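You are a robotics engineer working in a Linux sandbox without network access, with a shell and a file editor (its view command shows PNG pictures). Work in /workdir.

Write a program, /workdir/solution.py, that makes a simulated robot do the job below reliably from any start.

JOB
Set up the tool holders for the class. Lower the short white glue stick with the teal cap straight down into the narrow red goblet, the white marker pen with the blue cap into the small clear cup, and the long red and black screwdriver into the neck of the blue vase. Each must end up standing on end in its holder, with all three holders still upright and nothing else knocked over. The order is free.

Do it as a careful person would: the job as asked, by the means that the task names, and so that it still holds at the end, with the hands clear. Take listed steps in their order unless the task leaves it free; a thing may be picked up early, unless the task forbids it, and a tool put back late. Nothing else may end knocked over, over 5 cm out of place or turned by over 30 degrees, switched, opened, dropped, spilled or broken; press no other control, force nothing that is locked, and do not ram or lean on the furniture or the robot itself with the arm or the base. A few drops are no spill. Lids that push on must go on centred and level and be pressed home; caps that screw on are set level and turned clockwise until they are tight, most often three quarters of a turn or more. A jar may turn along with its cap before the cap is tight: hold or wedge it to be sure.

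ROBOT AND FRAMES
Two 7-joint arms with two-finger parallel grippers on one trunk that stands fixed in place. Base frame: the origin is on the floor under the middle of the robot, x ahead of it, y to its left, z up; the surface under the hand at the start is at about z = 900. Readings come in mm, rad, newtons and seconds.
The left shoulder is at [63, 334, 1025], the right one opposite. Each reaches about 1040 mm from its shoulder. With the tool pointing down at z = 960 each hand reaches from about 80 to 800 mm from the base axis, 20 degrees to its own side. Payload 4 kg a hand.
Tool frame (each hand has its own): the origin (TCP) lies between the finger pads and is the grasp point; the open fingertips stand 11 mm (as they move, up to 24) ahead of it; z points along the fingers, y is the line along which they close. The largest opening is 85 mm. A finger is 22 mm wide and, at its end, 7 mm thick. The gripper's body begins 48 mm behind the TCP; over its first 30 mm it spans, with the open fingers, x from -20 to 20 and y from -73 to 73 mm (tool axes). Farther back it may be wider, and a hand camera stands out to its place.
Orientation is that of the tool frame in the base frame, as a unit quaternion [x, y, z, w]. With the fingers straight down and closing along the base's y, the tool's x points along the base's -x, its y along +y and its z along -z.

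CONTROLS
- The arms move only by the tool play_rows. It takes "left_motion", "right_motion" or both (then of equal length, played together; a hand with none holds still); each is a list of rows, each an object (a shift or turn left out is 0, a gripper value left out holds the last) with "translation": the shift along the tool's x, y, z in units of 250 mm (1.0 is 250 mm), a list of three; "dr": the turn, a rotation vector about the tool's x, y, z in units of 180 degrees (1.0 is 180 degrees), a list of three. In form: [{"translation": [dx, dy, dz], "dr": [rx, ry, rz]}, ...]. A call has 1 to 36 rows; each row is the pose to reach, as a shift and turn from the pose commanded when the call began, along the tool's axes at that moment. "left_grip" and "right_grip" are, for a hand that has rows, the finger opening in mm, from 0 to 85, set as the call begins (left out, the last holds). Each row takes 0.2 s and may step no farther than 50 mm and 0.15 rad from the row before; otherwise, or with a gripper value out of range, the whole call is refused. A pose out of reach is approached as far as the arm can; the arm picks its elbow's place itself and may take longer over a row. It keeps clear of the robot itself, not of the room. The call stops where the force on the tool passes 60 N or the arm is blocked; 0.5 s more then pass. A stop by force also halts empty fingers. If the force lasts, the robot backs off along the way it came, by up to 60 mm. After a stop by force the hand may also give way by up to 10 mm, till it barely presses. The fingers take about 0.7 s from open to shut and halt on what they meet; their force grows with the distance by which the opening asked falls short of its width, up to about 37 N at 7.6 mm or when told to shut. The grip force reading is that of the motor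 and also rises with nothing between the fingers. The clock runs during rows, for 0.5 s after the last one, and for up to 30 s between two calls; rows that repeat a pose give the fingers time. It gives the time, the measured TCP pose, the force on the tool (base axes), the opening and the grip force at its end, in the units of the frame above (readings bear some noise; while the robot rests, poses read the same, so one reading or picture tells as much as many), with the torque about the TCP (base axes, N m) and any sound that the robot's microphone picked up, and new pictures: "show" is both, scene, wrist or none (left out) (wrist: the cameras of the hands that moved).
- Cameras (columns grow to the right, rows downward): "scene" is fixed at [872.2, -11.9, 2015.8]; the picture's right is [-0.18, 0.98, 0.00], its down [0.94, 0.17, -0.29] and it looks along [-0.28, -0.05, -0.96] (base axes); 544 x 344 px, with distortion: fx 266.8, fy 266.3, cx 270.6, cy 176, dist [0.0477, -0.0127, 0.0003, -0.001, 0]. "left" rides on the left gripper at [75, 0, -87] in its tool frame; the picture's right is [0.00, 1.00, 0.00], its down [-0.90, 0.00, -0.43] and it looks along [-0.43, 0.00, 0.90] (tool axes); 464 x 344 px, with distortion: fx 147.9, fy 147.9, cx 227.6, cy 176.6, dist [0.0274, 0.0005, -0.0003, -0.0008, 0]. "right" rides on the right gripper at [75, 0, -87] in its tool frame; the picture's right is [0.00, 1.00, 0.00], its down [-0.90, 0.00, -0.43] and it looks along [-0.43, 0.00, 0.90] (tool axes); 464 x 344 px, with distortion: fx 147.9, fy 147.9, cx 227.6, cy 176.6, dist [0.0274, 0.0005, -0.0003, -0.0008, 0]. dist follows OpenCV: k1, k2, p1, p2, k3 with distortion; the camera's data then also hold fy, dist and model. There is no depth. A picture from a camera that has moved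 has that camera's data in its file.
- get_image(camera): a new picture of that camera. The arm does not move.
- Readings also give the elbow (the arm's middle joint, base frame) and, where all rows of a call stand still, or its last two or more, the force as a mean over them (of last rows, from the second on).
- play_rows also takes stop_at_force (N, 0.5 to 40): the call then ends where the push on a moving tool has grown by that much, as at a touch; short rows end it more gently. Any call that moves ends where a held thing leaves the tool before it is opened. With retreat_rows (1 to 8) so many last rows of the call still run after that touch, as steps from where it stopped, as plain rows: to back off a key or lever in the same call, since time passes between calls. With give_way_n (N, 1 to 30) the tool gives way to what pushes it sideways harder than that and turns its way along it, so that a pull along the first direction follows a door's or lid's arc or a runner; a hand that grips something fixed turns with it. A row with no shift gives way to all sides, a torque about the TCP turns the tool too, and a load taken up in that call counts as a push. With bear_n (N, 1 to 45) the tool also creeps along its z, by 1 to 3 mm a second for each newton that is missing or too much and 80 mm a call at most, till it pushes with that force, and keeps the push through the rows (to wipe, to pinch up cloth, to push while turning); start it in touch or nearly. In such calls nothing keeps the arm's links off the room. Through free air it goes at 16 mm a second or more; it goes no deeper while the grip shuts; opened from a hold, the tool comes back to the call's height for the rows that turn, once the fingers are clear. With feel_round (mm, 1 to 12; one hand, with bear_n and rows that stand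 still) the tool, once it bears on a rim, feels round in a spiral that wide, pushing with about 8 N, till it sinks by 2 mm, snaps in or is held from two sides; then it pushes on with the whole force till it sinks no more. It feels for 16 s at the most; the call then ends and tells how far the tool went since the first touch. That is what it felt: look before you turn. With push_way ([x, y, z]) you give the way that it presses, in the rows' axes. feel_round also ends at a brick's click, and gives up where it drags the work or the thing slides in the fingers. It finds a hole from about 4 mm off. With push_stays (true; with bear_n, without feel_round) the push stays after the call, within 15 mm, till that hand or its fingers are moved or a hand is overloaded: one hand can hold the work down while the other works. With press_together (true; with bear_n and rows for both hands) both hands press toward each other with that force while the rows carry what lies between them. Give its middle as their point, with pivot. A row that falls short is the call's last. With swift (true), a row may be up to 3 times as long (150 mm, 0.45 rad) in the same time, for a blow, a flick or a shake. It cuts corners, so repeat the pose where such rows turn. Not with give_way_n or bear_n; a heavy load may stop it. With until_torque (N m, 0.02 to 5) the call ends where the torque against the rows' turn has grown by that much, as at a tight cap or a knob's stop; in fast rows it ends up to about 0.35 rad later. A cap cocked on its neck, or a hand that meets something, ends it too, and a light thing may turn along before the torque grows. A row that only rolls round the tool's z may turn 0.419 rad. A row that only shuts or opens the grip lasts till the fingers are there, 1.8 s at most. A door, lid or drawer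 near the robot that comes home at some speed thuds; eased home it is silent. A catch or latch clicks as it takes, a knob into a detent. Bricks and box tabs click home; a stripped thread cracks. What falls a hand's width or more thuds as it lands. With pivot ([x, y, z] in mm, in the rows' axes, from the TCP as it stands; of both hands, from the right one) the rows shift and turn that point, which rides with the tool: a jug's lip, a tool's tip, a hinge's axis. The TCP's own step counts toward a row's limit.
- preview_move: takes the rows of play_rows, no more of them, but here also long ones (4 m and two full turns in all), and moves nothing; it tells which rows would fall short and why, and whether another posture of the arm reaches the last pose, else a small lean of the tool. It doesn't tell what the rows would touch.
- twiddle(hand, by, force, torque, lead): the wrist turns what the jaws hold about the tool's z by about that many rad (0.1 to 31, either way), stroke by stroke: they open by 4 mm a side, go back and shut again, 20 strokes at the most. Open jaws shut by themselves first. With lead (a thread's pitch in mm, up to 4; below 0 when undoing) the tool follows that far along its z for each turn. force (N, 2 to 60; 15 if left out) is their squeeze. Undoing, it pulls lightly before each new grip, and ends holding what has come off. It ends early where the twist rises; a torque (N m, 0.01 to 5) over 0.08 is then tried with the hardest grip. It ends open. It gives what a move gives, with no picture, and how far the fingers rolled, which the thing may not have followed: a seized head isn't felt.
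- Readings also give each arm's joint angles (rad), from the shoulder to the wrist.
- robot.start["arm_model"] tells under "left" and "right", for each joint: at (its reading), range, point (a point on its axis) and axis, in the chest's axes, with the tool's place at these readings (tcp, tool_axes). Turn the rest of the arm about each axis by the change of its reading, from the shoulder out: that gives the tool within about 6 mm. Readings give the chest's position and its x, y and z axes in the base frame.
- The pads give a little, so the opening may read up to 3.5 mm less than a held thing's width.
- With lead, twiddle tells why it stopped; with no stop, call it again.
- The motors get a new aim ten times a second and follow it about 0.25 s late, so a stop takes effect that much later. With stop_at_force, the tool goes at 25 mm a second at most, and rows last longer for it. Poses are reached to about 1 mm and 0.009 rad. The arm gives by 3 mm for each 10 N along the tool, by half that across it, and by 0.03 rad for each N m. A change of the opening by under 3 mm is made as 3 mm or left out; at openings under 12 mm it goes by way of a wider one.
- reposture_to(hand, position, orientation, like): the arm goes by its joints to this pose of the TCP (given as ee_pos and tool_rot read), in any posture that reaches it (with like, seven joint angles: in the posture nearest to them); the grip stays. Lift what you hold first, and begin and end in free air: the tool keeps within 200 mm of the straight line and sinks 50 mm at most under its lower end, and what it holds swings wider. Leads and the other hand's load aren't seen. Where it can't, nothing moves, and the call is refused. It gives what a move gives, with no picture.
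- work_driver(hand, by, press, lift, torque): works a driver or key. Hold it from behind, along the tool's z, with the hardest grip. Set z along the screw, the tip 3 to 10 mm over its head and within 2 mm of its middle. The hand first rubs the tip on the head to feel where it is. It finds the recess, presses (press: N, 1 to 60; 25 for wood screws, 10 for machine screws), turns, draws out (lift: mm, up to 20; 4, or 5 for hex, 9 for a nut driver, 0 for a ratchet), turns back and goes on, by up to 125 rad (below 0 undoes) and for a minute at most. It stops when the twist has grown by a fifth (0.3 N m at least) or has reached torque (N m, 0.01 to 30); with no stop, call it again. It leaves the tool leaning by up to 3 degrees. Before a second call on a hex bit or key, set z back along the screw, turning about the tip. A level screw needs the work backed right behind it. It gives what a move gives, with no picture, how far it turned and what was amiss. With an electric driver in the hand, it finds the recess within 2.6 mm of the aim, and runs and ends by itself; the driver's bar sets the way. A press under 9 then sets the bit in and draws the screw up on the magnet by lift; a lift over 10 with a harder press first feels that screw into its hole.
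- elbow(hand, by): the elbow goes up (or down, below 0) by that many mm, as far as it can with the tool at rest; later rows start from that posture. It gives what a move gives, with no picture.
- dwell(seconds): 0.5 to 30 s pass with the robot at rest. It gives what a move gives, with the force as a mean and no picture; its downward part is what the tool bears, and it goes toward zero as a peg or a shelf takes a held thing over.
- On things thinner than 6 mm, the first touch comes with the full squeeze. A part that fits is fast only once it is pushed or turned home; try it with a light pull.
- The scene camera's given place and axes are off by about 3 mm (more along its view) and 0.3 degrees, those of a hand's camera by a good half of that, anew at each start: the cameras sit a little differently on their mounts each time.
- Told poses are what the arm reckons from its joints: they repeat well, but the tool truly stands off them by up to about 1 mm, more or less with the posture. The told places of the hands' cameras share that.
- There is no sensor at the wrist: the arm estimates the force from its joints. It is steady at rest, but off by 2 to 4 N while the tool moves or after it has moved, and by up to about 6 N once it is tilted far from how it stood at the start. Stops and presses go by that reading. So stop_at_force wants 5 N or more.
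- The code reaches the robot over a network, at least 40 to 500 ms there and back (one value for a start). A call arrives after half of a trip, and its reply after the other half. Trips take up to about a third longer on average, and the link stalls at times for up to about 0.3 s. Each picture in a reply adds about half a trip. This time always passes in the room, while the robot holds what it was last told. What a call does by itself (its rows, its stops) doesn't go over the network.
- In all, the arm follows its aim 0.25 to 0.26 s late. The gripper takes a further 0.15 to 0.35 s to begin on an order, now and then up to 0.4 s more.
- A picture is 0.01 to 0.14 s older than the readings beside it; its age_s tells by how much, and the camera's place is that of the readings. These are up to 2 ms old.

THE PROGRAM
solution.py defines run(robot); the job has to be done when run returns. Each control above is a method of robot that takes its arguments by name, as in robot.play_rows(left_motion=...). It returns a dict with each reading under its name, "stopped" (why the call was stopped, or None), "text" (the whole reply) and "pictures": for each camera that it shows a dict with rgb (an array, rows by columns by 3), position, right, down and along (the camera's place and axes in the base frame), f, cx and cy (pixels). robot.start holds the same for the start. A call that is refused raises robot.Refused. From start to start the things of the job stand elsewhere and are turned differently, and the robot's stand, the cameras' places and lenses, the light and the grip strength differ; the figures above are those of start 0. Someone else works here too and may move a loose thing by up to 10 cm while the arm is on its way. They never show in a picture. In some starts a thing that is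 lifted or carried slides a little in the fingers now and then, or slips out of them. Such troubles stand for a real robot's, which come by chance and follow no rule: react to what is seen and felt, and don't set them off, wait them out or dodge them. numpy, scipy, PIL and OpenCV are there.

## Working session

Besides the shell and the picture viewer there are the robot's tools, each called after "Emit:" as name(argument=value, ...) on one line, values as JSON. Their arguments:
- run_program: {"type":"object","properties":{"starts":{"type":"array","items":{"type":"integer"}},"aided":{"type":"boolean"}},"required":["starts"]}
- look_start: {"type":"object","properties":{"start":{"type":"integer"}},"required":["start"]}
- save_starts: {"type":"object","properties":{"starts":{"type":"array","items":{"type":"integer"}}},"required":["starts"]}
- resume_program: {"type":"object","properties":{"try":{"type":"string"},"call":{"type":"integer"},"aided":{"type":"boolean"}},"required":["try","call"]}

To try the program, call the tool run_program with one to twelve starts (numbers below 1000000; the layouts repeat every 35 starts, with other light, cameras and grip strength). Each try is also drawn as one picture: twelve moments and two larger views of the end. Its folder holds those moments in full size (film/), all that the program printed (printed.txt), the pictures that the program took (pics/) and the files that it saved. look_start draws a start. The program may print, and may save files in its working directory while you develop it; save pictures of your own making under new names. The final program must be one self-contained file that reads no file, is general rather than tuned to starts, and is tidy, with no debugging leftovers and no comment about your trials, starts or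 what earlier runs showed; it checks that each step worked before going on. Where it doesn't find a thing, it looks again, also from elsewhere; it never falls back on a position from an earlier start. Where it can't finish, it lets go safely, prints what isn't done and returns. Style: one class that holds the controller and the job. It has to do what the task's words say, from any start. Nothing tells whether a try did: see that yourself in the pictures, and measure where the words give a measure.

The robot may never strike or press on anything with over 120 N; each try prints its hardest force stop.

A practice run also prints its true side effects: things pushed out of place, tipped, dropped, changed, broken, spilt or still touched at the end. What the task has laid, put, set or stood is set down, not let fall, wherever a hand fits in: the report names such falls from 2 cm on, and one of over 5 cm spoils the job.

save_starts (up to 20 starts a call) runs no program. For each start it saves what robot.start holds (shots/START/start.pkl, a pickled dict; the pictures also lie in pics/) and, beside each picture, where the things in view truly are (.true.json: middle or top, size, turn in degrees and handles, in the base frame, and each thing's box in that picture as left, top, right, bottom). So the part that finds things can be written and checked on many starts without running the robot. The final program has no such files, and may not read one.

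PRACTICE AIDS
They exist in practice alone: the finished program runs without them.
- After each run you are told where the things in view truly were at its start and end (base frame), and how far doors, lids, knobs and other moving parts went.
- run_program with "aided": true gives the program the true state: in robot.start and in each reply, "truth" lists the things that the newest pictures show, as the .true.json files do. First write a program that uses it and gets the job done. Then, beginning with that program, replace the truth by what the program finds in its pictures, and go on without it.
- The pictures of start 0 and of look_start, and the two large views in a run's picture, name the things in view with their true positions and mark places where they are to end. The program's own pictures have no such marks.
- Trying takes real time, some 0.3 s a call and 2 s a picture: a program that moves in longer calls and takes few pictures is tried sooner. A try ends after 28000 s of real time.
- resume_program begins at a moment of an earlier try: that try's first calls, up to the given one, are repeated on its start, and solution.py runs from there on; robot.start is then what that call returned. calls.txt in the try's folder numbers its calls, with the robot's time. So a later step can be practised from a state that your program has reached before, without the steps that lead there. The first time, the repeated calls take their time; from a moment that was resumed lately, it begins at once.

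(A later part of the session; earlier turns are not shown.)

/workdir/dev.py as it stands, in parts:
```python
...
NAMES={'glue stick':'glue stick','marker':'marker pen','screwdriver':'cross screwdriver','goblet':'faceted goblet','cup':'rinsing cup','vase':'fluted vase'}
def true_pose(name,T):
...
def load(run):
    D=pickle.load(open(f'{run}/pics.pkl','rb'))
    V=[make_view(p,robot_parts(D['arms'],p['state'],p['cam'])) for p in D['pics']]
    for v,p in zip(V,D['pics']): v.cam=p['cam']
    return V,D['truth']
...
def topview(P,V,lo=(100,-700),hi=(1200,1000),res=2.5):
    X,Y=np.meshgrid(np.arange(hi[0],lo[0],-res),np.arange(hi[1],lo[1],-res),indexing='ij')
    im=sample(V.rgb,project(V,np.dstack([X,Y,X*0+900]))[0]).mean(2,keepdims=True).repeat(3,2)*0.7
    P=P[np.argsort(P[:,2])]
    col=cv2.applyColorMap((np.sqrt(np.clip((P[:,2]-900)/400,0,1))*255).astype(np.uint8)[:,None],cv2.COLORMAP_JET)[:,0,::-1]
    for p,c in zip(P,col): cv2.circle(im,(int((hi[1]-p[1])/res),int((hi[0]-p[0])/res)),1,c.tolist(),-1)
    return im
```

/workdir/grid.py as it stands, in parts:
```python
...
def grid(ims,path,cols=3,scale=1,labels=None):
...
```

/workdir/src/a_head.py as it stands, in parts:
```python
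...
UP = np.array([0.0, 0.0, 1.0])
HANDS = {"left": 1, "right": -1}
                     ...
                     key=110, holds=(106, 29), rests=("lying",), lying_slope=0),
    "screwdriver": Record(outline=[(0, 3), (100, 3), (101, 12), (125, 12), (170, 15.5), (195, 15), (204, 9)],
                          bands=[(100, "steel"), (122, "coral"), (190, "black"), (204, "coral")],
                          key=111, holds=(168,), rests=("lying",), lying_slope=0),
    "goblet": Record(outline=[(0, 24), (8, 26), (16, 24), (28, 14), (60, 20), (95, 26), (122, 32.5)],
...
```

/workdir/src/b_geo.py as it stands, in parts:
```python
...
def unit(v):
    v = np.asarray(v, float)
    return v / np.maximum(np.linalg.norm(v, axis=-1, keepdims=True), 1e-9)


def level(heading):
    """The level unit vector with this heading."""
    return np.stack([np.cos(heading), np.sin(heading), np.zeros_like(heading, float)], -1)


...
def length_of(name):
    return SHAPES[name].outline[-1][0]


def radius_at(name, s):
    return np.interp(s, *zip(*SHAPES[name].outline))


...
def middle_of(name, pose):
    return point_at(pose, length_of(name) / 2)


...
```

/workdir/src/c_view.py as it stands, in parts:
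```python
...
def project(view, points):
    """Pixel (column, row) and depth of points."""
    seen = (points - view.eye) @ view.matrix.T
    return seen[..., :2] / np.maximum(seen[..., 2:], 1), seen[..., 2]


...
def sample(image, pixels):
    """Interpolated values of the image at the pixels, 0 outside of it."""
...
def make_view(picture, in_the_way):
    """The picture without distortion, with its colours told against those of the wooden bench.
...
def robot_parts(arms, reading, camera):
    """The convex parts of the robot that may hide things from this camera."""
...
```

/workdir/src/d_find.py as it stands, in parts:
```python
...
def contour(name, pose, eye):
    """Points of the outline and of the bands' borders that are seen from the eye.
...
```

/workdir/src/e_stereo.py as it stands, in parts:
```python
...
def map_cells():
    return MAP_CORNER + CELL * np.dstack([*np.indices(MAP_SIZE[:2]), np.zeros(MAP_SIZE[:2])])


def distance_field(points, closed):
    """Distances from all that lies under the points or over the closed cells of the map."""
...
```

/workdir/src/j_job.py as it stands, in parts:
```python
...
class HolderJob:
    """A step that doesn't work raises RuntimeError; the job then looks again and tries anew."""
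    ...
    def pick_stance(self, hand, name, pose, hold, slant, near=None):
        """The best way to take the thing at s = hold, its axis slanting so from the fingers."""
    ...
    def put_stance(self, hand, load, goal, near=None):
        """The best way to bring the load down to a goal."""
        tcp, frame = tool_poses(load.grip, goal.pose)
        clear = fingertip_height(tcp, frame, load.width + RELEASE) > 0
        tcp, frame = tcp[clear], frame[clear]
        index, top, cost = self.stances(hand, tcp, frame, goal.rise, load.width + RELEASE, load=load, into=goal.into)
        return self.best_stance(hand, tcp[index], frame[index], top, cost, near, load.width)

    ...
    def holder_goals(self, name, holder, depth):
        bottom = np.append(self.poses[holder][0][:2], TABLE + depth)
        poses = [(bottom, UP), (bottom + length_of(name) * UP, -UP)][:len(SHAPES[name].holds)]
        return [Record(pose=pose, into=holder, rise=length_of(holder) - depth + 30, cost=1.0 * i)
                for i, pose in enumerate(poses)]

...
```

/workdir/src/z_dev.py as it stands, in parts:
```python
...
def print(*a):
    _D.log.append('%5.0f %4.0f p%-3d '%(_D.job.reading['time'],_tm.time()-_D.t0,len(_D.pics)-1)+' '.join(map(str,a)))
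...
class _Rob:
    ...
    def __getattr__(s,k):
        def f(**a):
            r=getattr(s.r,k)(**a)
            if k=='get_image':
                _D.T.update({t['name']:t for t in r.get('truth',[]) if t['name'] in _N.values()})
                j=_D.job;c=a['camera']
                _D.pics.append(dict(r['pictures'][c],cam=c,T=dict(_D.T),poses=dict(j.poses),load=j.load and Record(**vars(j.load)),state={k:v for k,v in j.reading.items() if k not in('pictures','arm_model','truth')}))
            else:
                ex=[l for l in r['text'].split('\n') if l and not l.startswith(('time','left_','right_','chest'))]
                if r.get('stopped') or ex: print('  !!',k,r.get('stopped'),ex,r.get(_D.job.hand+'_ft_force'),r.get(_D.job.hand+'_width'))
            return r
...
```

```bash
cd /workdir && sed -i "s/l.startswith(('time','left_','right_','chest'))/l.startswith(('time','left_','right_','chest','left joints','right joints'))/" src/z_dev.py && grep -v "play_rows None \[\"[a-z]* joints allow[^\"]*\"\] " runs/008_start1/log.txt | cut -c1-220
```

```text
   11    9 p3    find glue stick 4 [0.75, 0.52, 0.47, 0.43] at [692, -76, 948] tilt 0 ERR [1.6, 2.0, -0.1] truetilt 0
   11   10 p3    find marker 4 [0.68, 0.34] at [543, -50, 908] tilt 90 ERR [1.9, 2.0, -1.0] truetilt 0
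   11   10 p3    find screwdriver 4 [0.75, 0.46] at [379, -205, 914] tilt 90 ERR [0.7, 0.7, -0.6] truetilt 0
   11   11 p3    find goblet 4 [0.73, 0.53, 0.44, 0.42] at [786, -69, 960] tilt 0 ERR [2.1, 0.8, -0.8] truetilt 0
   11   11 p3    find cup 4 [0.53, 0.46, 0.43, 0.38] at [415, 74, 943] tilt 0 ERR [-1.3, 2.8, -0.2] truetilt 0
   11   11 p3    find vase 4 [0.7, 0.24, 0.17] at [305, -430, 977] tilt 0 ERR [-1.8, 0.3, 0.1] truetilt 0
   78   71 p24   find glue stick 25 [0.82, 0.46] at [691, -77, 946] tilt 0 ERR [0.6, 1.0, -1.8] truetilt 0
   78   73 p24   find marker 25 [0.76] at [542, -52, 907] tilt 90 ERR [1.0, 0.4, -1.9] truetilt 0
   78   75 p24   find screwdriver 25 [0.73, 0.38] at [378, -206, 914] tilt 90 ERR [0.0, -0.2, -1.1] truetilt 0
   78   80 p24   find goblet 25 [0.78, 0.48, 0.38, 0.37] at [785, -70, 958] tilt 0 ERR [1.0, 0.2, -3.0] truetilt 0
   78   82 p24   find cup 25 [0.59, 0.52, 0.43, 0.37] at [416, 74, 943] tilt 0 ERR [-0.5, 3.1, -0.3] truetilt 0
   78   82 p24   find vase 25 [0.63] at [305, -432, 976] tilt 0 ERR [-1.8, -2.1, -1.0] truetilt 0
   78  102 p24   plan glue stick None
  110  124 p25    spot glue stick True 1 0.85/1.0 at [690, -78, 946] tilt 0 ERR [-0.3, -0.4, -1.9] truetilt 0
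  114  127 p26    spot glue stick True 2 0.73/2.0 at [688, -78, 947] tilt 0 ERR [-1.6, -0.0, -1.4] truetilt 0
  114  128 p26   plan glue stick None
  114  129 p26   plan glue stick None
  114  129 p26   plan glue stick None
  114  129 p26   plan glue stick None
  114  130 p26   plan glue stick None
  114  130 p26   plan glue stick None
  114  130 p26   plan glue stick None
  114  131 p26   plan glue stick None
  114  131 p26   plan glue stick None
  114  131 p26   plan glue stick None
  114  132 p26   plan glue stick None
  114  132 p26   plan glue stick None
  114  133 p26   plan glue stick None
  114  133 p26   plan glue stick None
  114  134 p26   plan glue stick right hold 86 slant 210 pick h-45 p30 c2.3 put h24 p60 c7.2 goblet [785, -70, 943] cost 9.6
  114  135 p26   plan glue stick None
  114  135 p26   plan glue stick None
  114  136 p26   plan glue stick None
  114  136 p26   plan glue stick None
  114  137 p26   plan glue stick right hold 86 slant 90 pick h-0 p-0 c3.5 put h135 p90 c1.4 bench [435, -142, 912] cost 15.4
  133  150 p27    spot glue stick False 1 0.90/0.2 at [688, -78, 947] tilt 0 ERR [-1.6, -0.0, -1.4] truetilt 0
  133  150 p27  Setback with the glue stick: the glue stick isn't where it was
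  133  151 p27   plan glue stick None
  144  159 p28    spot glue stick True 1 0.84/1.0 at [690, -78, 946] tilt 0 ERR [0.2, -0.1, -1.5] truetilt 0
  148  163 p29    spot glue stick True 2 0.66/2.0 at [690, -78, 947] tilt 0 ERR [-0.4, -0.2, -1.3] truetilt 0
  148  164 p29   plan glue stick None
  148  164 p29   plan glue stick None
  148  165 p29   plan glue stick None
  148  165 p29   plan glue stick None
  148  165 p29   plan glue stick None
  148  166 p29   plan glue stick None
  148  166 p29   plan glue stick None
  148  167 p29   plan glue stick None
  148  167 p29   plan glue stick None
  148  167 p29   plan glue stick None
  148  168 p29   plan glue stick None
  148  168 p29   plan glue stick None
  148  169 p29   plan glue stick None
  148  169 p29   plan glue stick None
  148  170 p29   plan glue stick right hold 86 slant 210 pick h-45 p30 c2.7 put h24 p60 c7.2 goblet [785, -70, 943] cost 10.0
  148  171 p29   plan glue stick None
  148  171 p29   plan glue stick None
  148  172 p29   plan glue stick None
  148  172 p29   plan glue stick None
  148  173 p29   plan glue stick right hold 86 slant 90 pick h-0 p-0 c3.5 put h135 p90 c1.4 bench [435, -142, 912] cost 15.9
  172  190 p30    spot glue stick False 1 0.91/0.2 at [690, -78, 947] tilt 0 ERR [-0.4, -0.2, -1.3] truetilt 0
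  172  190 p30  Setback with the glue stick: the glue stick isn't where it was
  172  191 p30   plan marker right hold 106 slant 260 pick h36 p80 c2.5 put h96 p10 c3.0 cup [416, 74, 907] cost 5.4
  183  199 p31    spot marker True 1 0.90/1.0 at [544, -52, 907] tilt 90 ERR [3.0, -0.2, -2.0] truetilt 0
  187  202 p32    spot marker True 2 0.81/2.0 at [542, -52, 908] tilt 90 ERR [1.4, -0.3, -0.6] truetilt 0
  187  203 p32   plan marker right hold 106 slant 260 pick h36 p80 c2.1 put h96 p10 c3.0 cup [416, 74, 907] cost 5.1
  190  205 p33    spot marker True 1 0.90/1.0 at [542, -52, 908] tilt 90 ERR [1.4, -0.2, -1.1] truetilt 0
  196  210 p33    slide [508, -77, 928] off [-0.3, 0.3, 0.4] rot 0.006 F [1.4, -0.1, -0.8] q [0.48, 0.48, -0.02, 1.65, -0.02, 0.84, 0.14]
  198  211 p33    grip 0.0 31.7
  204  215 p33  Setback with the marker: the fingers didn't close on the marker
  204  216 p33   plan marker right hold 106 slant 260 pick h36 p80 c1.9 put h96 p10 c3.0 cup [416, 74, 907] cost 4.9
  207  219 p34    spot marker True 1 0.02/1.0 0.90/1.0 0.31/1.0 at [507, -13, 908] tilt 90 ERR [0.5, 0.9, -1.7] truetilt 90
  211  223 p35    spot marker True 2 0.81/2.0 at [507, -13, 908] tilt 90 ERR [0.1, 0.7, -2.1] truetilt 90
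  211  223 p35   plan marker right hold 106 slant 240 pick h32 p60 c1.3 put h96 p30 c2.0 cup [416, 74, 907] cost 3.3
  216  227 p36    spot marker True 1 0.87/1.0 at [508, -14, 908] tilt 90 ERR [0.7, 0.4, -2.3] truetilt 90
  222  231 p36    slide [464, -40, 929] off [0.1, 0.4, -0.4] rot 0.004 F [1.2, -1.9, 1.1] q [0.67, 0.31, 0.02, 2.08, 0.16, 0.23, -0.25]
  224  232 p36    grip 17.6 42.8
  226  235 p37    held 0.75/0.74 at [508, -13, 979] tilt 89 ERR [1.1, 1.1, -1.4] truetilt 90 moved 1.7 w 17.6
  229  239 p38    spot cup False 1 0.33/1.0 0.34/1.0 0.20/0.4 0.08/0.6 at [416, 74, 943] tilt 0 ERR [-0.5, 3.1, -0.3] truetilt 0
  234  246 p39    spot cup True 2 0.49/2.0 0.23/1.9 0.49/2.0 0.24/0.5 at [415, 71, 942] tilt 0 ERR [-0.7, -0.1, -0.9] truetilt 0
  240  254 p40    held 0.45/0.74 at [414, 72, 1083] tilt 0 ERR [-3.2, 3.9, -1.7] truetilt 90 moved 2.4 w 17.6
  243  256 p40    slide [419, 50, 1116] off [0.3, 0.8, -0.4] rot 0.002 F [2.3, 2.2, 1.6] q [0.29, 0.31, 0.0, 1.76, -1.15, 1.17, -1.21]
  243  257 p41    held 0.50/0.74 at [415, 72, 1064] tilt 0 ERR [-3.7, 3.8, -1.7] truetilt 90 moved 0.7 w 17.6
  247  262 p41    slide [420, 50, 1060] off [-0.2, -0.6, -0.1] rot 0.001 F [2.9, 0.7, 1.5] q [0.27, 0.39, -0.02, 1.86, -1.23, 1.11, -1.02]
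  247  262 p42    held 0.28/0.74 at [416, 71, 1009] tilt 1 ERR [-3.4, 3.7, -1.8] truetilt 90 moved 1.6 w 17.6
  250  265 p42    slide [419, 51, 1027] off [-0.1, 0.2, -0.0] rot 0.005 F [3.3, 0.2, 2.5] q [0.28, 0.44, -0.02, 1.9, -1.26, 1.06, -0.94]
  258  273 p43    spot cup False 1 0.38/0.9 0.37/0.5 0.21/0.7 0.20/1.0 at [415, 71, 942] tilt 0 ERR [-0.7, -0.1, -0.9] truetilt 0
  263  277 p44    spot cup True 2 0.51/1.8 0.50/1.8 0.36/1.5 0.28/1.3 at [415, 73, 942] tilt 0 ERR [-0.8, 1.6, -0.9] truetilt 0
  263  277 p44    stowedfit 0.40/2.00 at [416, 68, 971] tilt 0 ERR [-2.1, 1.0, -1.4] truetilt 90
  267  282 p45    spot cup True 3 0.63/2.7 at [416, 73, 943] tilt 0 ERR [-0.3, 2.0, -0.4] truetilt 0
  267  282 p45    stowedfit 0.43/3.00 at [418, 69, 969] tilt 1 ERR [-0.3, 1.7, -2.6] truetilt 90
  267  282 p45  stowed marker True
  267  282 p45   plan screwdriver right hold 168 slant 230 pick h127 p49 c3.1 put h-72 p40 c2.6 vase [305, -432, 908] cost 5.8
  271  286 p46    spot screwdriver True 1 0.74/1.0 at [381, -206, 914] tilt 90 ERR [3.2, 0.4, -1.4] truetilt 0
  275  290 p47    spot screwdriver True 2 0.69/2.0 at [381, -206, 913] tilt 90 ERR [3.2, -0.4, -2.4] truetilt 0
  275  290 p47   plan screwdriver right hold 168 slant 250 pick h141 p70 c1.7 put h-108 p20 c4.0 vase [305, -432, 908] cost 5.7
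  281  295 p48    spot screwdriver True 1 0.72/1.0 at [380, -204, 912] tilt 90 ERR [1.8, 1.6, -2.6] truetilt 0
  287  299 p48    slide [437, -252, 928] off [-0.2, -0.2, -0.4] rot 0.006 F [2.2, 0.5, 2.9] q [-0.01, 0.49, -0.04, 1.68, -0.22, 1.25, 2.52]
  289  301 p48    grip 33.6 43.0
  289  303 p48    !! play_rows stopped in row 6 (right hand): the held thing left the tool; the commanded pose is now the measured one ["right joints allow a turn about the tool's z of: [6.283, -0.698]", 'stopped in row 
  290  303 p48  Setback with the screwdriver: the screwdriver slipped out of the fingers
  290  304 p48   plan screwdriver right hold 168 slant 230 pick h141 p50 c1.9 put h-84 p40 c3.3 vase [305, -432, 908] cost 5.1
  293  307 p49    spot screwdriver True 1 0.77/1.0 0.36/1.0 at [379, -209, 915] tilt 90 ERR [0.4, 2.6, 0.2] truetilt 0
  298  312 p50    spot screwdriver True 2 0.76/1.9 at [381, -210, 914] tilt 90 ERR [1.9, 2.0, -0.7] truetilt 0
  298  313 p50   plan screwdriver right hold 168 slant 230 pick h127 p49 c2.9 put h-72 p40 c2.7 vase [305, -432, 908] cost 5.6
  302  317 p51    spot screwdriver True 1 0.75/0.7 at [382, -212, 914] tilt 90 ERR [2.6, 0.4, -0.8] truetilt 0
  308  321 p51    slide [442, -263, 931] off [-0.4, 0.4, 0.4] rot 0.002 F [2.9, 0.7, 1.7] q [-0.5, 0.75, -0.54, 1.52, -0.2, 1.42, 2.62]
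  310  323 p51    grip 32.4 42.2
  312  325 p52    held 0.57/0.84 at [380, -208, 976] tilt 83 ERR [0.6, 3.9, -9.5] truetilt 2 moved 20.5 w 32.4
  315  329 p53    spot vase True 1 0.43/1.0 0.42/1.0 0.20/0.6 0.22/0.9 at [306, -427, 976] tilt 0 ERR [-0.6, 3.0, -0.9] truetilt 0
  321  338 p54    spot vase False 2 0.38/2.0 0.38/2.0 0.13/1.7 0.15/1.6 at [306, -427, 976] tilt 0 ERR [-0.6, 3.0, -0.9] truetilt 0
  329  347 p56    spot vase True 3 0.55/3.0 0.55/3.0 at [306, -429, 977] tilt 0 ERR [-0.5, 0.9, -0.1] truetilt 0
  334  354 p57    held 0.68/0.83 at [309, -432, 1182] tilt 4 ERR [3.4, -7.6, -1.2] truetilt 86 moved 11.4 w 31.9
  335  356 p58    held 0.73/0.84 at [306, -429, 1186] tilt 2 ERR [3.2, -7.5, -2.3] truetilt 82 moved 3.2 w 31.9
  338  358 p58    slide [303, -420, 1259] off [-0.4, 0.4, -0.3] rot 0.009 F [-1.2, -1.7, 1.2] q [-0.38, -0.29, -0.51, 1.57, 0.51, 1.67, 1.85]
  338  359 p59    held 0.73/0.83 at [307, -429, 1168] tilt 3 ERR [3.0, -7.6, -1.9] truetilt 81 moved 5.9 w 31.9
  345  370 p59    slide [304, -425, 1136] off [-0.4, 0.2, 0.5] rot 0.004 F [0.8, -0.3, -0.7] q [-0.37, -0.3, -0.48, 1.94, 0.46, 1.35, 1.71]
  345  371 p60    held 0.54/0.84 at [304, -428, 1046] tilt 4 ERR [2.0, -8.2, -2.7] truetilt 76 moved 7.6 w 31.9
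  348  375 p60    slide [305, -432, 1102] off [-0.4, -0.1, -0.6] rot 0.008 F [0.4, 0.7, -0.5] q [-0.36, -0.29, -0.41, 2.03, 0.42, 1.24, 1.72]
  348  377 p60    !! play_rows None ["right joints allow a turn about the tool's z of: [6.283, -1.396]", 'heard: thud'] [0.4, 0.7, 0.2] 46.0
  350  379 p60    !! play_rows None ["right joints allow a turn about the tool's z of: [6.283, -1.396]", 'heard: thud, thud'] [1.4, -0.3, -2.0] 46.0
  356  384 p61    spot vase False 1 0.09/0.8 0.11/0.7 0.07/0.7 0.10/0.7 at [306, -429, 977] tilt 0 ERR [-39.5, 60.9, -0.1] truetilt 0
  358  386 p62    spot vase True 2 0.07/1.6 0.67/1.6 at [346, -491, 976] tilt 0 ERR [-0.5, -0.9, -0.8] truetilt 0
  358  387 p62    stowedfit 0.03/0.48 at [346, -486, 1009] tilt 7 ERR [1675.6, 176.3, 998.7] truetilt 137
  361  390 p63    spot vase True 3 0.57/2.6 0.57/2.6 at [346, -491, 975] tilt 0 ERR [-0.0, -0.8, -1.5] truetilt 0
  361  390 p63    stowedfit 0.02/0.57 at [346, -487, 1000] tilt 3 ERR [1676.1, 174.7, 990.3] truetilt 137
  361  390 p63  stowed screwdriver False
  364  392 p63  end
```

View /workdir/runs/008_start1/film.png

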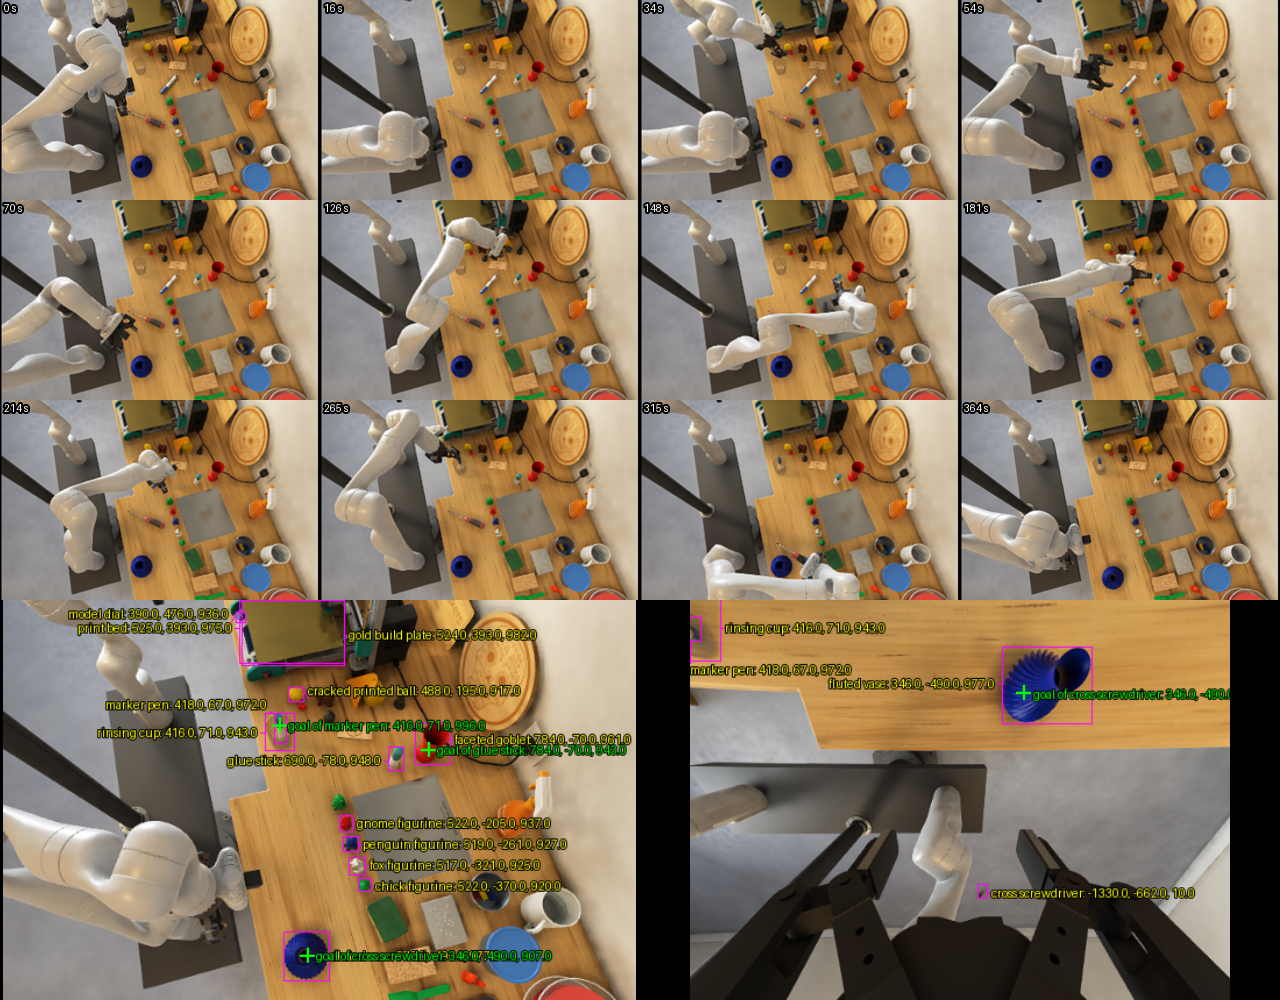

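```bash
cd /workdir && cat > show.py <<'E'
# show.py RUN i j k ... : pictures with the believed poses (green) and true centres (magenta)
exec(open('/workdir/dev.py').read())
def overlay(D,i,S=2,poses=None):
    p=D['pics'][i]; v=make_view(p,robot_parts(D['arms'],p['state'],p['cam']))
    im=cv2.resize(v.rgb,None,fx=S,fy=S,interpolation=cv2.INTER_CUBIC).clip(0,255).astype(np.uint8).copy()
    nx=D['pics'][min(i+1,len(D['pics'])-1)]
    P=dict(p['poses']) if poses is None else poses
    if p['load'] and p['cam']!='scene' and poses is None:
        ld=nx['load'] or p['load']
        R=Rotation.from_quat(p['state'][p['cam']+'_tool_rot']);t=np.array(p['state'][p['cam']+'_ee_pos'])
        P[ld.name]=(t+R.apply(ld.grip[0]),R.apply(ld.grip[1]))
    for n,pose in P.items():
        px,d=project(v,contour(n,pose,v.eye)[0])
        for q in px[d>10]: cv2.circle(im,tuple(np.round((q+.5)*S-.5).astype(int).clip(-999,9999)),0,(0,255,0),-1)
    for t in p['T'].values():
        if t['name'] in NAMES.values():
            px,d=project(v,np.array([t['centre']]+t.get('handles',[])))
            for q in px[d>10]: cv2.circle(im,tuple(np.round((q+.5)*S-.5).astype(int).clip(-999,9999)),2,(255,0,255),-1)
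    return im
if __name__=='__main__':
    D=pickle.load(open(glob.glob(f'/workdir/runs/{sys.argv[1]}*')[0]+'/pics.pkl','rb'))
    I=list(map(int,sys.argv[2:]))
    S=2 if len(I)<=4 else 1.4 if len(I)<=9 else 1
    grid([overlay(D,i,S) for i in I],'/workdir/view/a.png',2 if len(I)<=4 else 3 if len(I)<=9 else 4,1,list(map(str,I)))
E
cat grid.py; python3 show.py 008 52 58 59 60
```

```text
import pickle,sys,cv2,numpy as np
def grid(ims,path,cols=3,scale=1,labels=None):
    H=max(i.shape[0] for i in ims);W=max(i.shape[1] for i in ims)
    rows=(len(ims)+cols-1)//cols
    out=np.zeros((int(rows*H*scale),int(cols*W*scale),3),np.uint8)
    for k,im in enumerate(ims):
        if im.ndim==2: im=np.dstack([im]*3)
        im=cv2.resize(np.clip(im,0,255).astype(np.uint8),(int(im.shape[1]*scale),int(im.shape[0]*scale)),interpolation=cv2.INTER_CUBIC if scale>=1 else cv2.INTER_AREA)
        cv2.putText(im,str(labels[k] if labels else k),(3,14),0,0.5,(255,0,255),1)
        y=int(k//cols*H*scale);x=int(k%cols*W*scale)
        out[y:y+im.shape[0],x:x+im.shape[1]]=im
    cv2.imwrite(path,out[:,:,::-1])
if __name__=='__main__':
    P=pickle.load(open(sys.argv[1],'rb'))
    grid([p['rgb'] for p in P],'view/a.png',3,1.1)
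```

View /workdir/view/a.png

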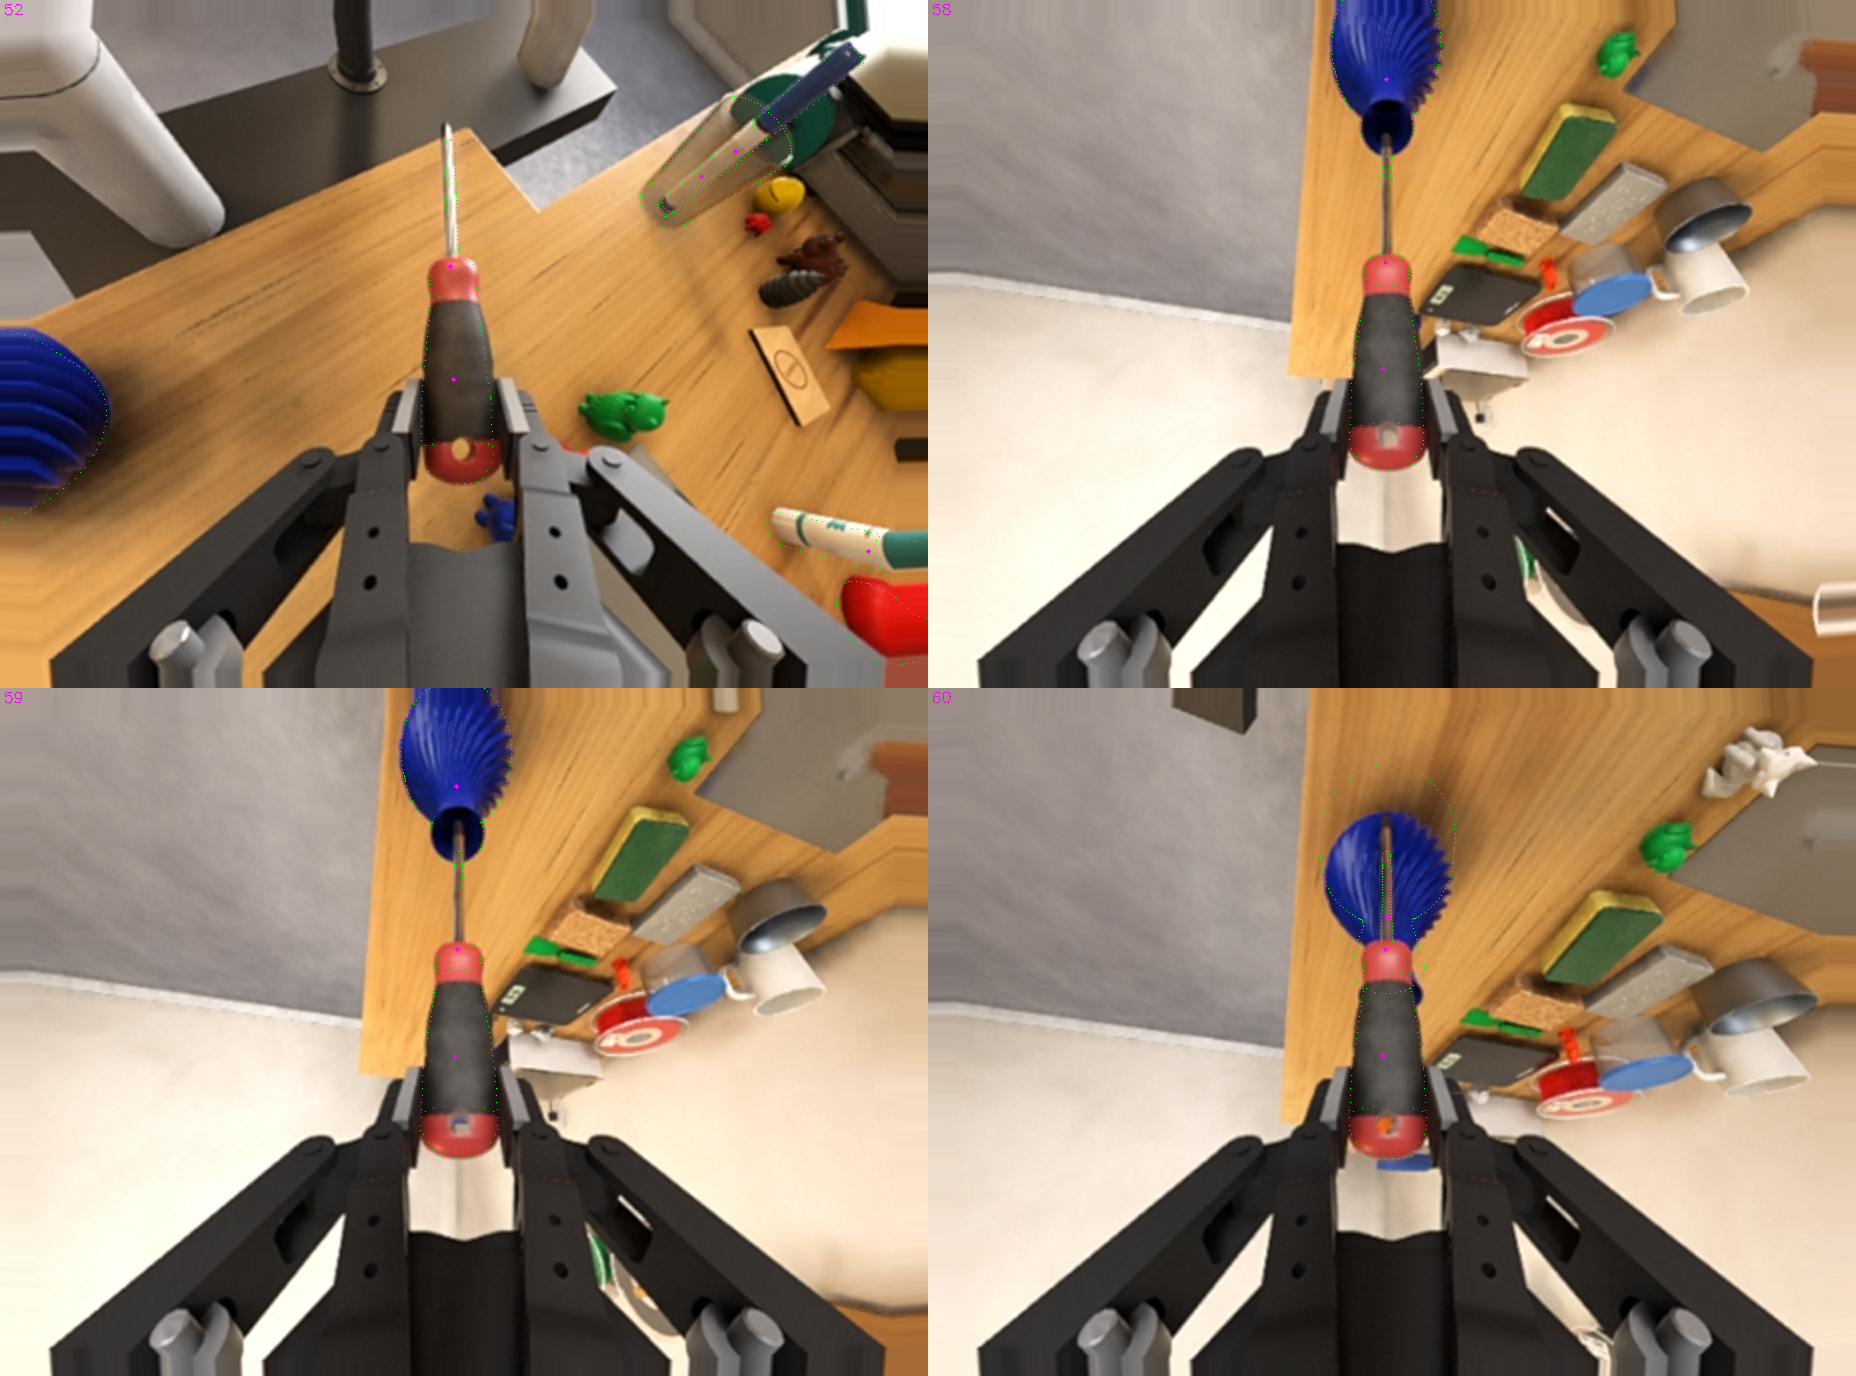

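```bash
cd /workdir && cat > rect.py <<'E'
exec(open('/workdir/dev.py').read())
def rect(v,name,pose,S=6,W=25):
    L=length_of(name)
    mid=middle_of(name,pose); ac=unit(np.cross(pose[1],mid-v.eye))
    s,r=np.meshgrid(np.arange(-10,L+10,1/S),np.arange(-W,W,1/S))
    P=pose[0]+s[...,None]*pose[1]+r[...,None]*ac
    px=project(v,P)[0].astype(np.float32)
    im=cv2.remap(v.rgb,px,None,cv2.INTER_CUBIC).clip(0,255).astype(np.uint8)
    for k in range(0,int(L)+10,10):
        x=int((k+10)*S); cv2.line(im,(x,0),(x,12 if k%50 else 25),(0,0,255),1); cv2.line(im,(x,im.shape[0]-1),(x,im.shape[0]-(12 if k%50 else 25)),(0,0,255),1)
    for a in np.arange(0,L,1.5):
        for sg in(1,-1): cv2.circle(im,(int((a+10)*S),int((W+sg*radius_at(name,a))*S)),1,(0,255,0),-1)
    return im
if __name__=='__main__':
    D=pickle.load(open('runs/008_start1/pics.pkl','rb'))
    V,_=load('runs/008_start1')
    ims=[]
    for i in (46,48,49,52):
        T=D['pics'][i]['T']; print(T['cross screwdriver'])
        t=T['cross screwdriver'];c=np.array(t['centre']);u=unit(np.array(t['handles'][0])-c)
        if t['tilt']<3: u=-level(np.radians(t['yaw']))*np.cos(np.radians(t['tilt']))+UP*np.sin(np.radians(t['tilt']))
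        pose=(c-102*u,u)
        print(((V[i].eye-pose[0])@u).round(), np.linalg.norm(np.cross(V[i].eye-pose[0],u)).round())
        ims.append(rect(V[i],'screwdriver',pose))
    grid(ims,'view/a.png',1)
E
python3 rect.py
```

```text
{'name': 'cross screwdriver', 'centre': [378.0, -206.0, 915.0], 'size': [204.0, 34.0, 31.0], 'yaw': 142.0, 'tilt': 0, 'foot_top_z': [900.0, 931.0], 'handles': [[422.0, -241.0, 915.0]]}
60.0 205.0
{'name': 'cross screwdriver', 'centre': [378.0, -206.0, 915.0], 'size': [204.0, 34.0, 31.0], 'yaw': 142.0, 'tilt': 0, 'foot_top_z': [900.0, 931.0], 'handles': [[422.0, -241.0, 915.0]]}
134.0 190.0
{'name': 'cross screwdriver', 'centre': [379.0, -212.0, 915.0], 'size': [204.0, 34.0, 31.0], 'yaw': 142.0, 'tilt': 0, 'foot_top_z': [900.0, 931.0], 'handles': [[423.0, -247.0, 915.0]]}
164.0 261.0
{'name': 'cross screwdriver', 'centre': [379.0, -212.0, 985.0], 'size': [204.0, 34.0, 31.0], 'yaw': 143.0, 'tilt': 2, 'foot_top_z': [969.0, 1001.0], 'handles': [[424.0, -246.0, 985.0]]}
184.0 129.0
```

View /workdir/view/a.png

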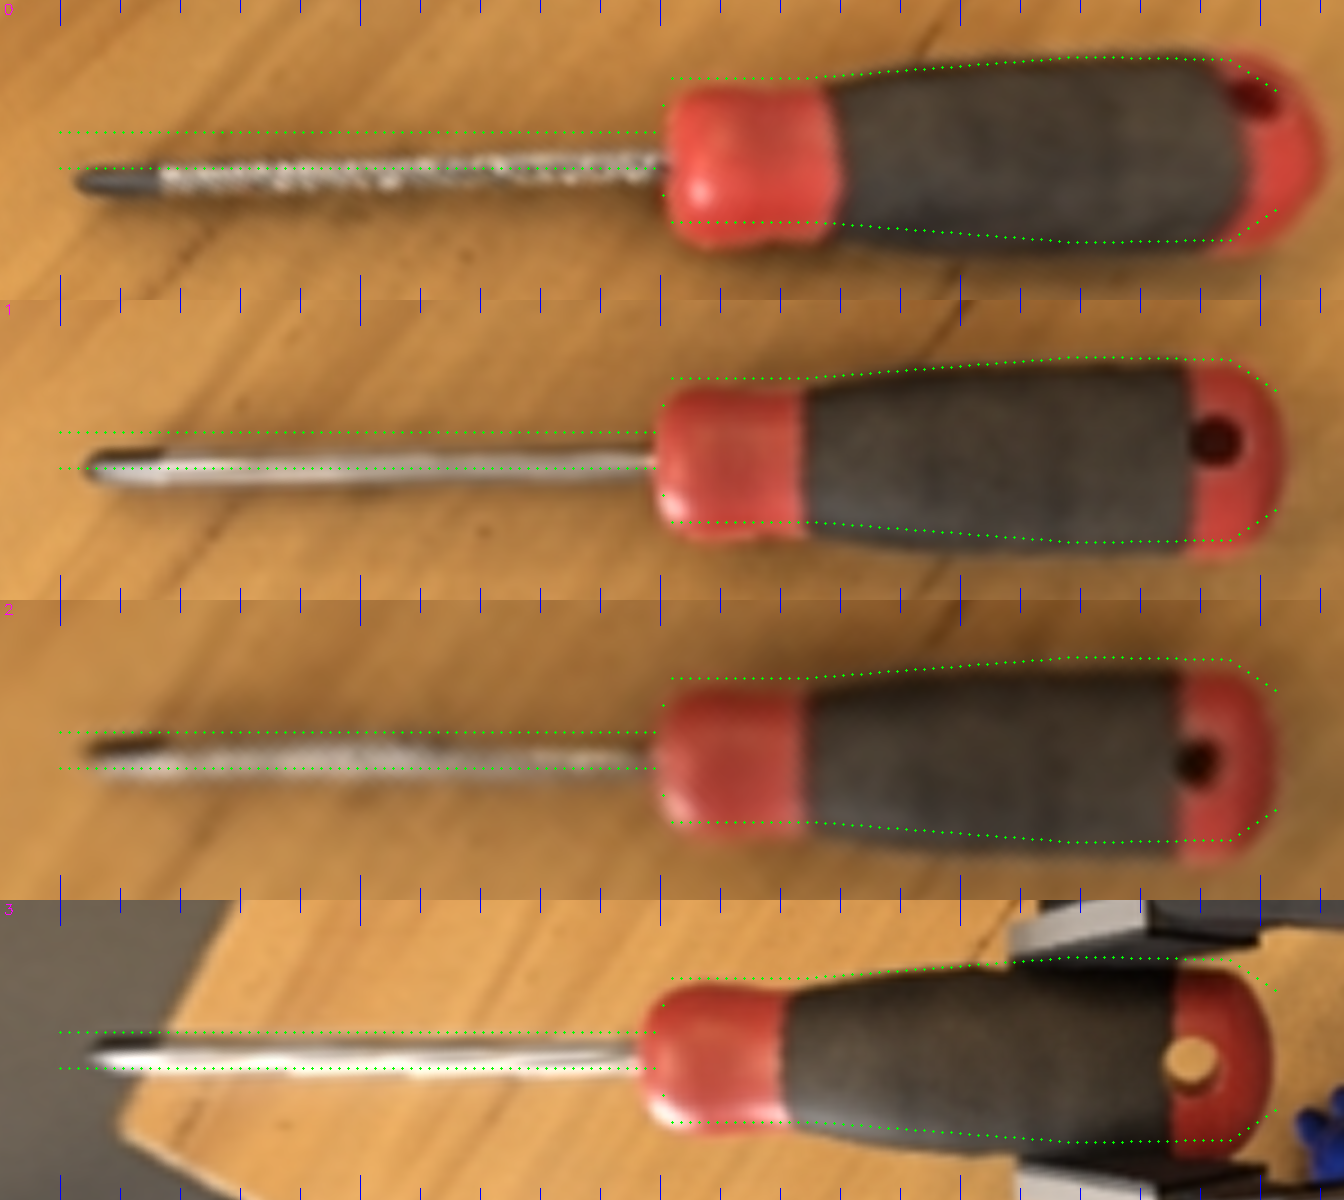

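```bash
cd /workdir && cat >> dev.py <<'E'
def job_at(run,i):
    run=glob.glob(f'/workdir/runs/{run}*')[0]
    D=pickle.load(open(run+'/pics.pkl','rb'))
    j=HolderJob(Record(start=D['start']));p=D['pics'][i]
    j.reading=p['state'];j.poses=dict(p['poses']);j.load=p['load'];j.hand=p['cam']
    cells=map_cells()
    j.field=distance_field(D['points'],D.get('closed',cells[...,0]>5000))
    return j,D
E
cat > t1.py <<'E'
exec(open('dev.py').read())
j,D=job_at('008',26)
V,T=load('runs/008_start1')
grid([topview(D['points'],V[3],(200,-600),(1100,500),1.2)],'view/a.png',1)
goal=j.holder_goals('glue stick','goblet',43)[0]
name='glue stick';pose=j.poses[name]
for hand in HANDS:
  for sl in range(0,360,10):
    pick=j.pick_stance(hand,name,pose,86,np.radians(sl))
    axis=np.array([np.sin(np.radians(sl)),0,np.cos(np.radians(sl))])
    load_=Record(name=name,grip=(12*UP-86*axis,axis),width=24.4)
    put=j.put_stance(hand,load_,goal)
    if pick or put: print(hand,sl,pick and round(pick.cost,1),put and round(put.cost,1))
P=D['points'];d=np.linalg.norm(P[:,:2]-[784,-70],axis=1)
print(P[d<70].round()[::5])
E
python3 t1.py
```

```text
right 170 7.3 None
right 190 7.5 None
[[ 805.  -51. 1021.]
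 [ 813.  -73. 1008.]
 [ 796.  -57. 1016.]
 ...
 [ 786.  -88.  943.]
 [ 778.  -89.  944.]
 [ 776.  -87.  941.]]
```

View /workdir/view/a.png

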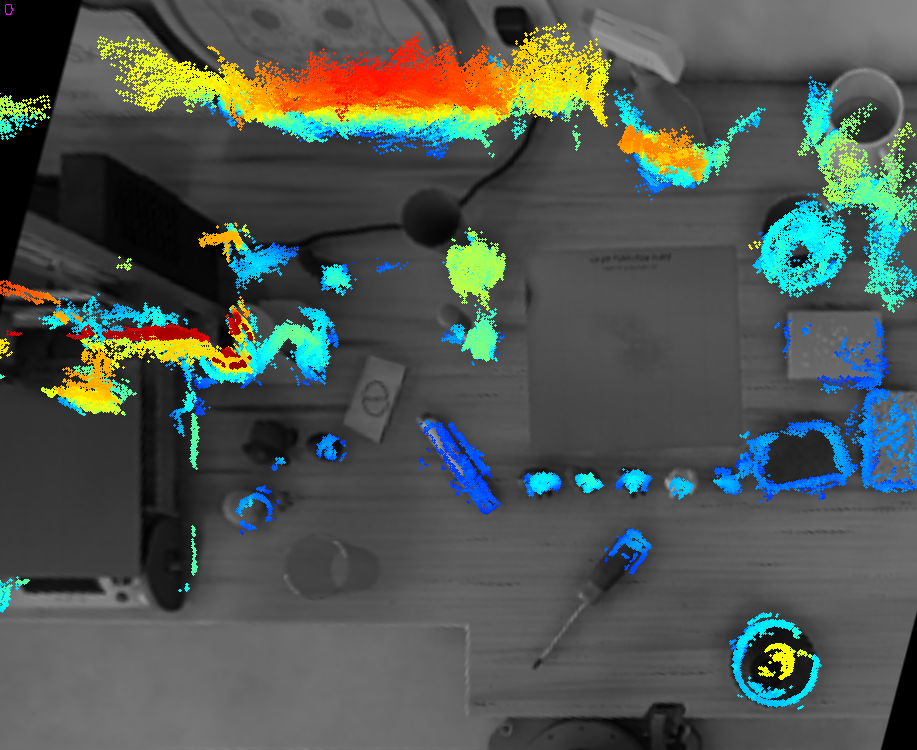

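```bash
cd /workdir && python3 - <<'E'
import re
s=open('src/a_head.py').read()
s=s.replace('''outline=[(0, 3), (100, 3), (101, 12), (125, 12), (170, 15.5), (195, 15), (204, 9)],
                          bands=[(100, "steel"), (122, "coral"), (190, "black"), (204, "coral")],
                          key=111, holds=(168,)''','''outline=[(0, 1.5), (6, 3), (95.5, 3), (96, 7), (99, 11.3), (105, 13), (117, 12),
                                   (135, 14.8), (155, 16.2), (188, 16.2), (195, 13.5), (200, 6)],
                          bands=[(95.7, "steel"), (120.5, "coral"), (184, "black"), (200, "coral")],
                          key=108, holds=(160,)''')
open('src/a_head.py','w').write(s)
E
cat > t1.py <<'E'
exec(open('rect.py').read().split("if __name__")[0])
V,T=load('runs/008_start1')
ims=[]
for name in('vase','goblet','cup','glue stick'):
    pose=true_pose(name,T);c=[]
    for i,v in enumerate(V[:50]):
        m=middle_of(name,pose);d=np.linalg.norm(m-v.eye)
        px,dep=project(v,contour(name,pose,v.eye)[0])
        if (sample(v.valid,px)>0.99).mean()>0.95 and dep.min()>0: c.append((d/600+abs(unit(m-v.eye)[2]),i,round(d),round(np.degrees(np.arcsin(unit(v.eye-m)[2])))))
    c.sort();print(name,c[:3])
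    ims+=[rect(V[k[1]],name,pose,3.5,55) for k in c[:3]]
grid(ims,'view/a.png',3)
E
python3 t1.py
```

```text
vase [(np.float64(1.4027080572542046), 22, 353, 55), (np.float64(1.4287942377482068), 20, 323, 63), (np.float64(1.4565114638471983), 21, 303, 72)]
goblet [(np.float64(1.0809340934690201), 27, 258, 41), (np.float64(1.0815904168600525), 30, 258, 41), (np.float64(1.1492002568407425), 26, 228, 50)]
cup [(np.float64(0.8646967515394876), 42, 166, 36), (np.float64(1.1238799320366648), 38, 209, 51), (np.float64(1.1636656143330155), 37, 207, 55)]
glue stick [(np.float64(0.9998410711885922), 31, 282, 32), (np.float64(1.0067799484785922), 34, 265, 34), (np.float64(1.1115163978497387), 29, 209, 50)]
```

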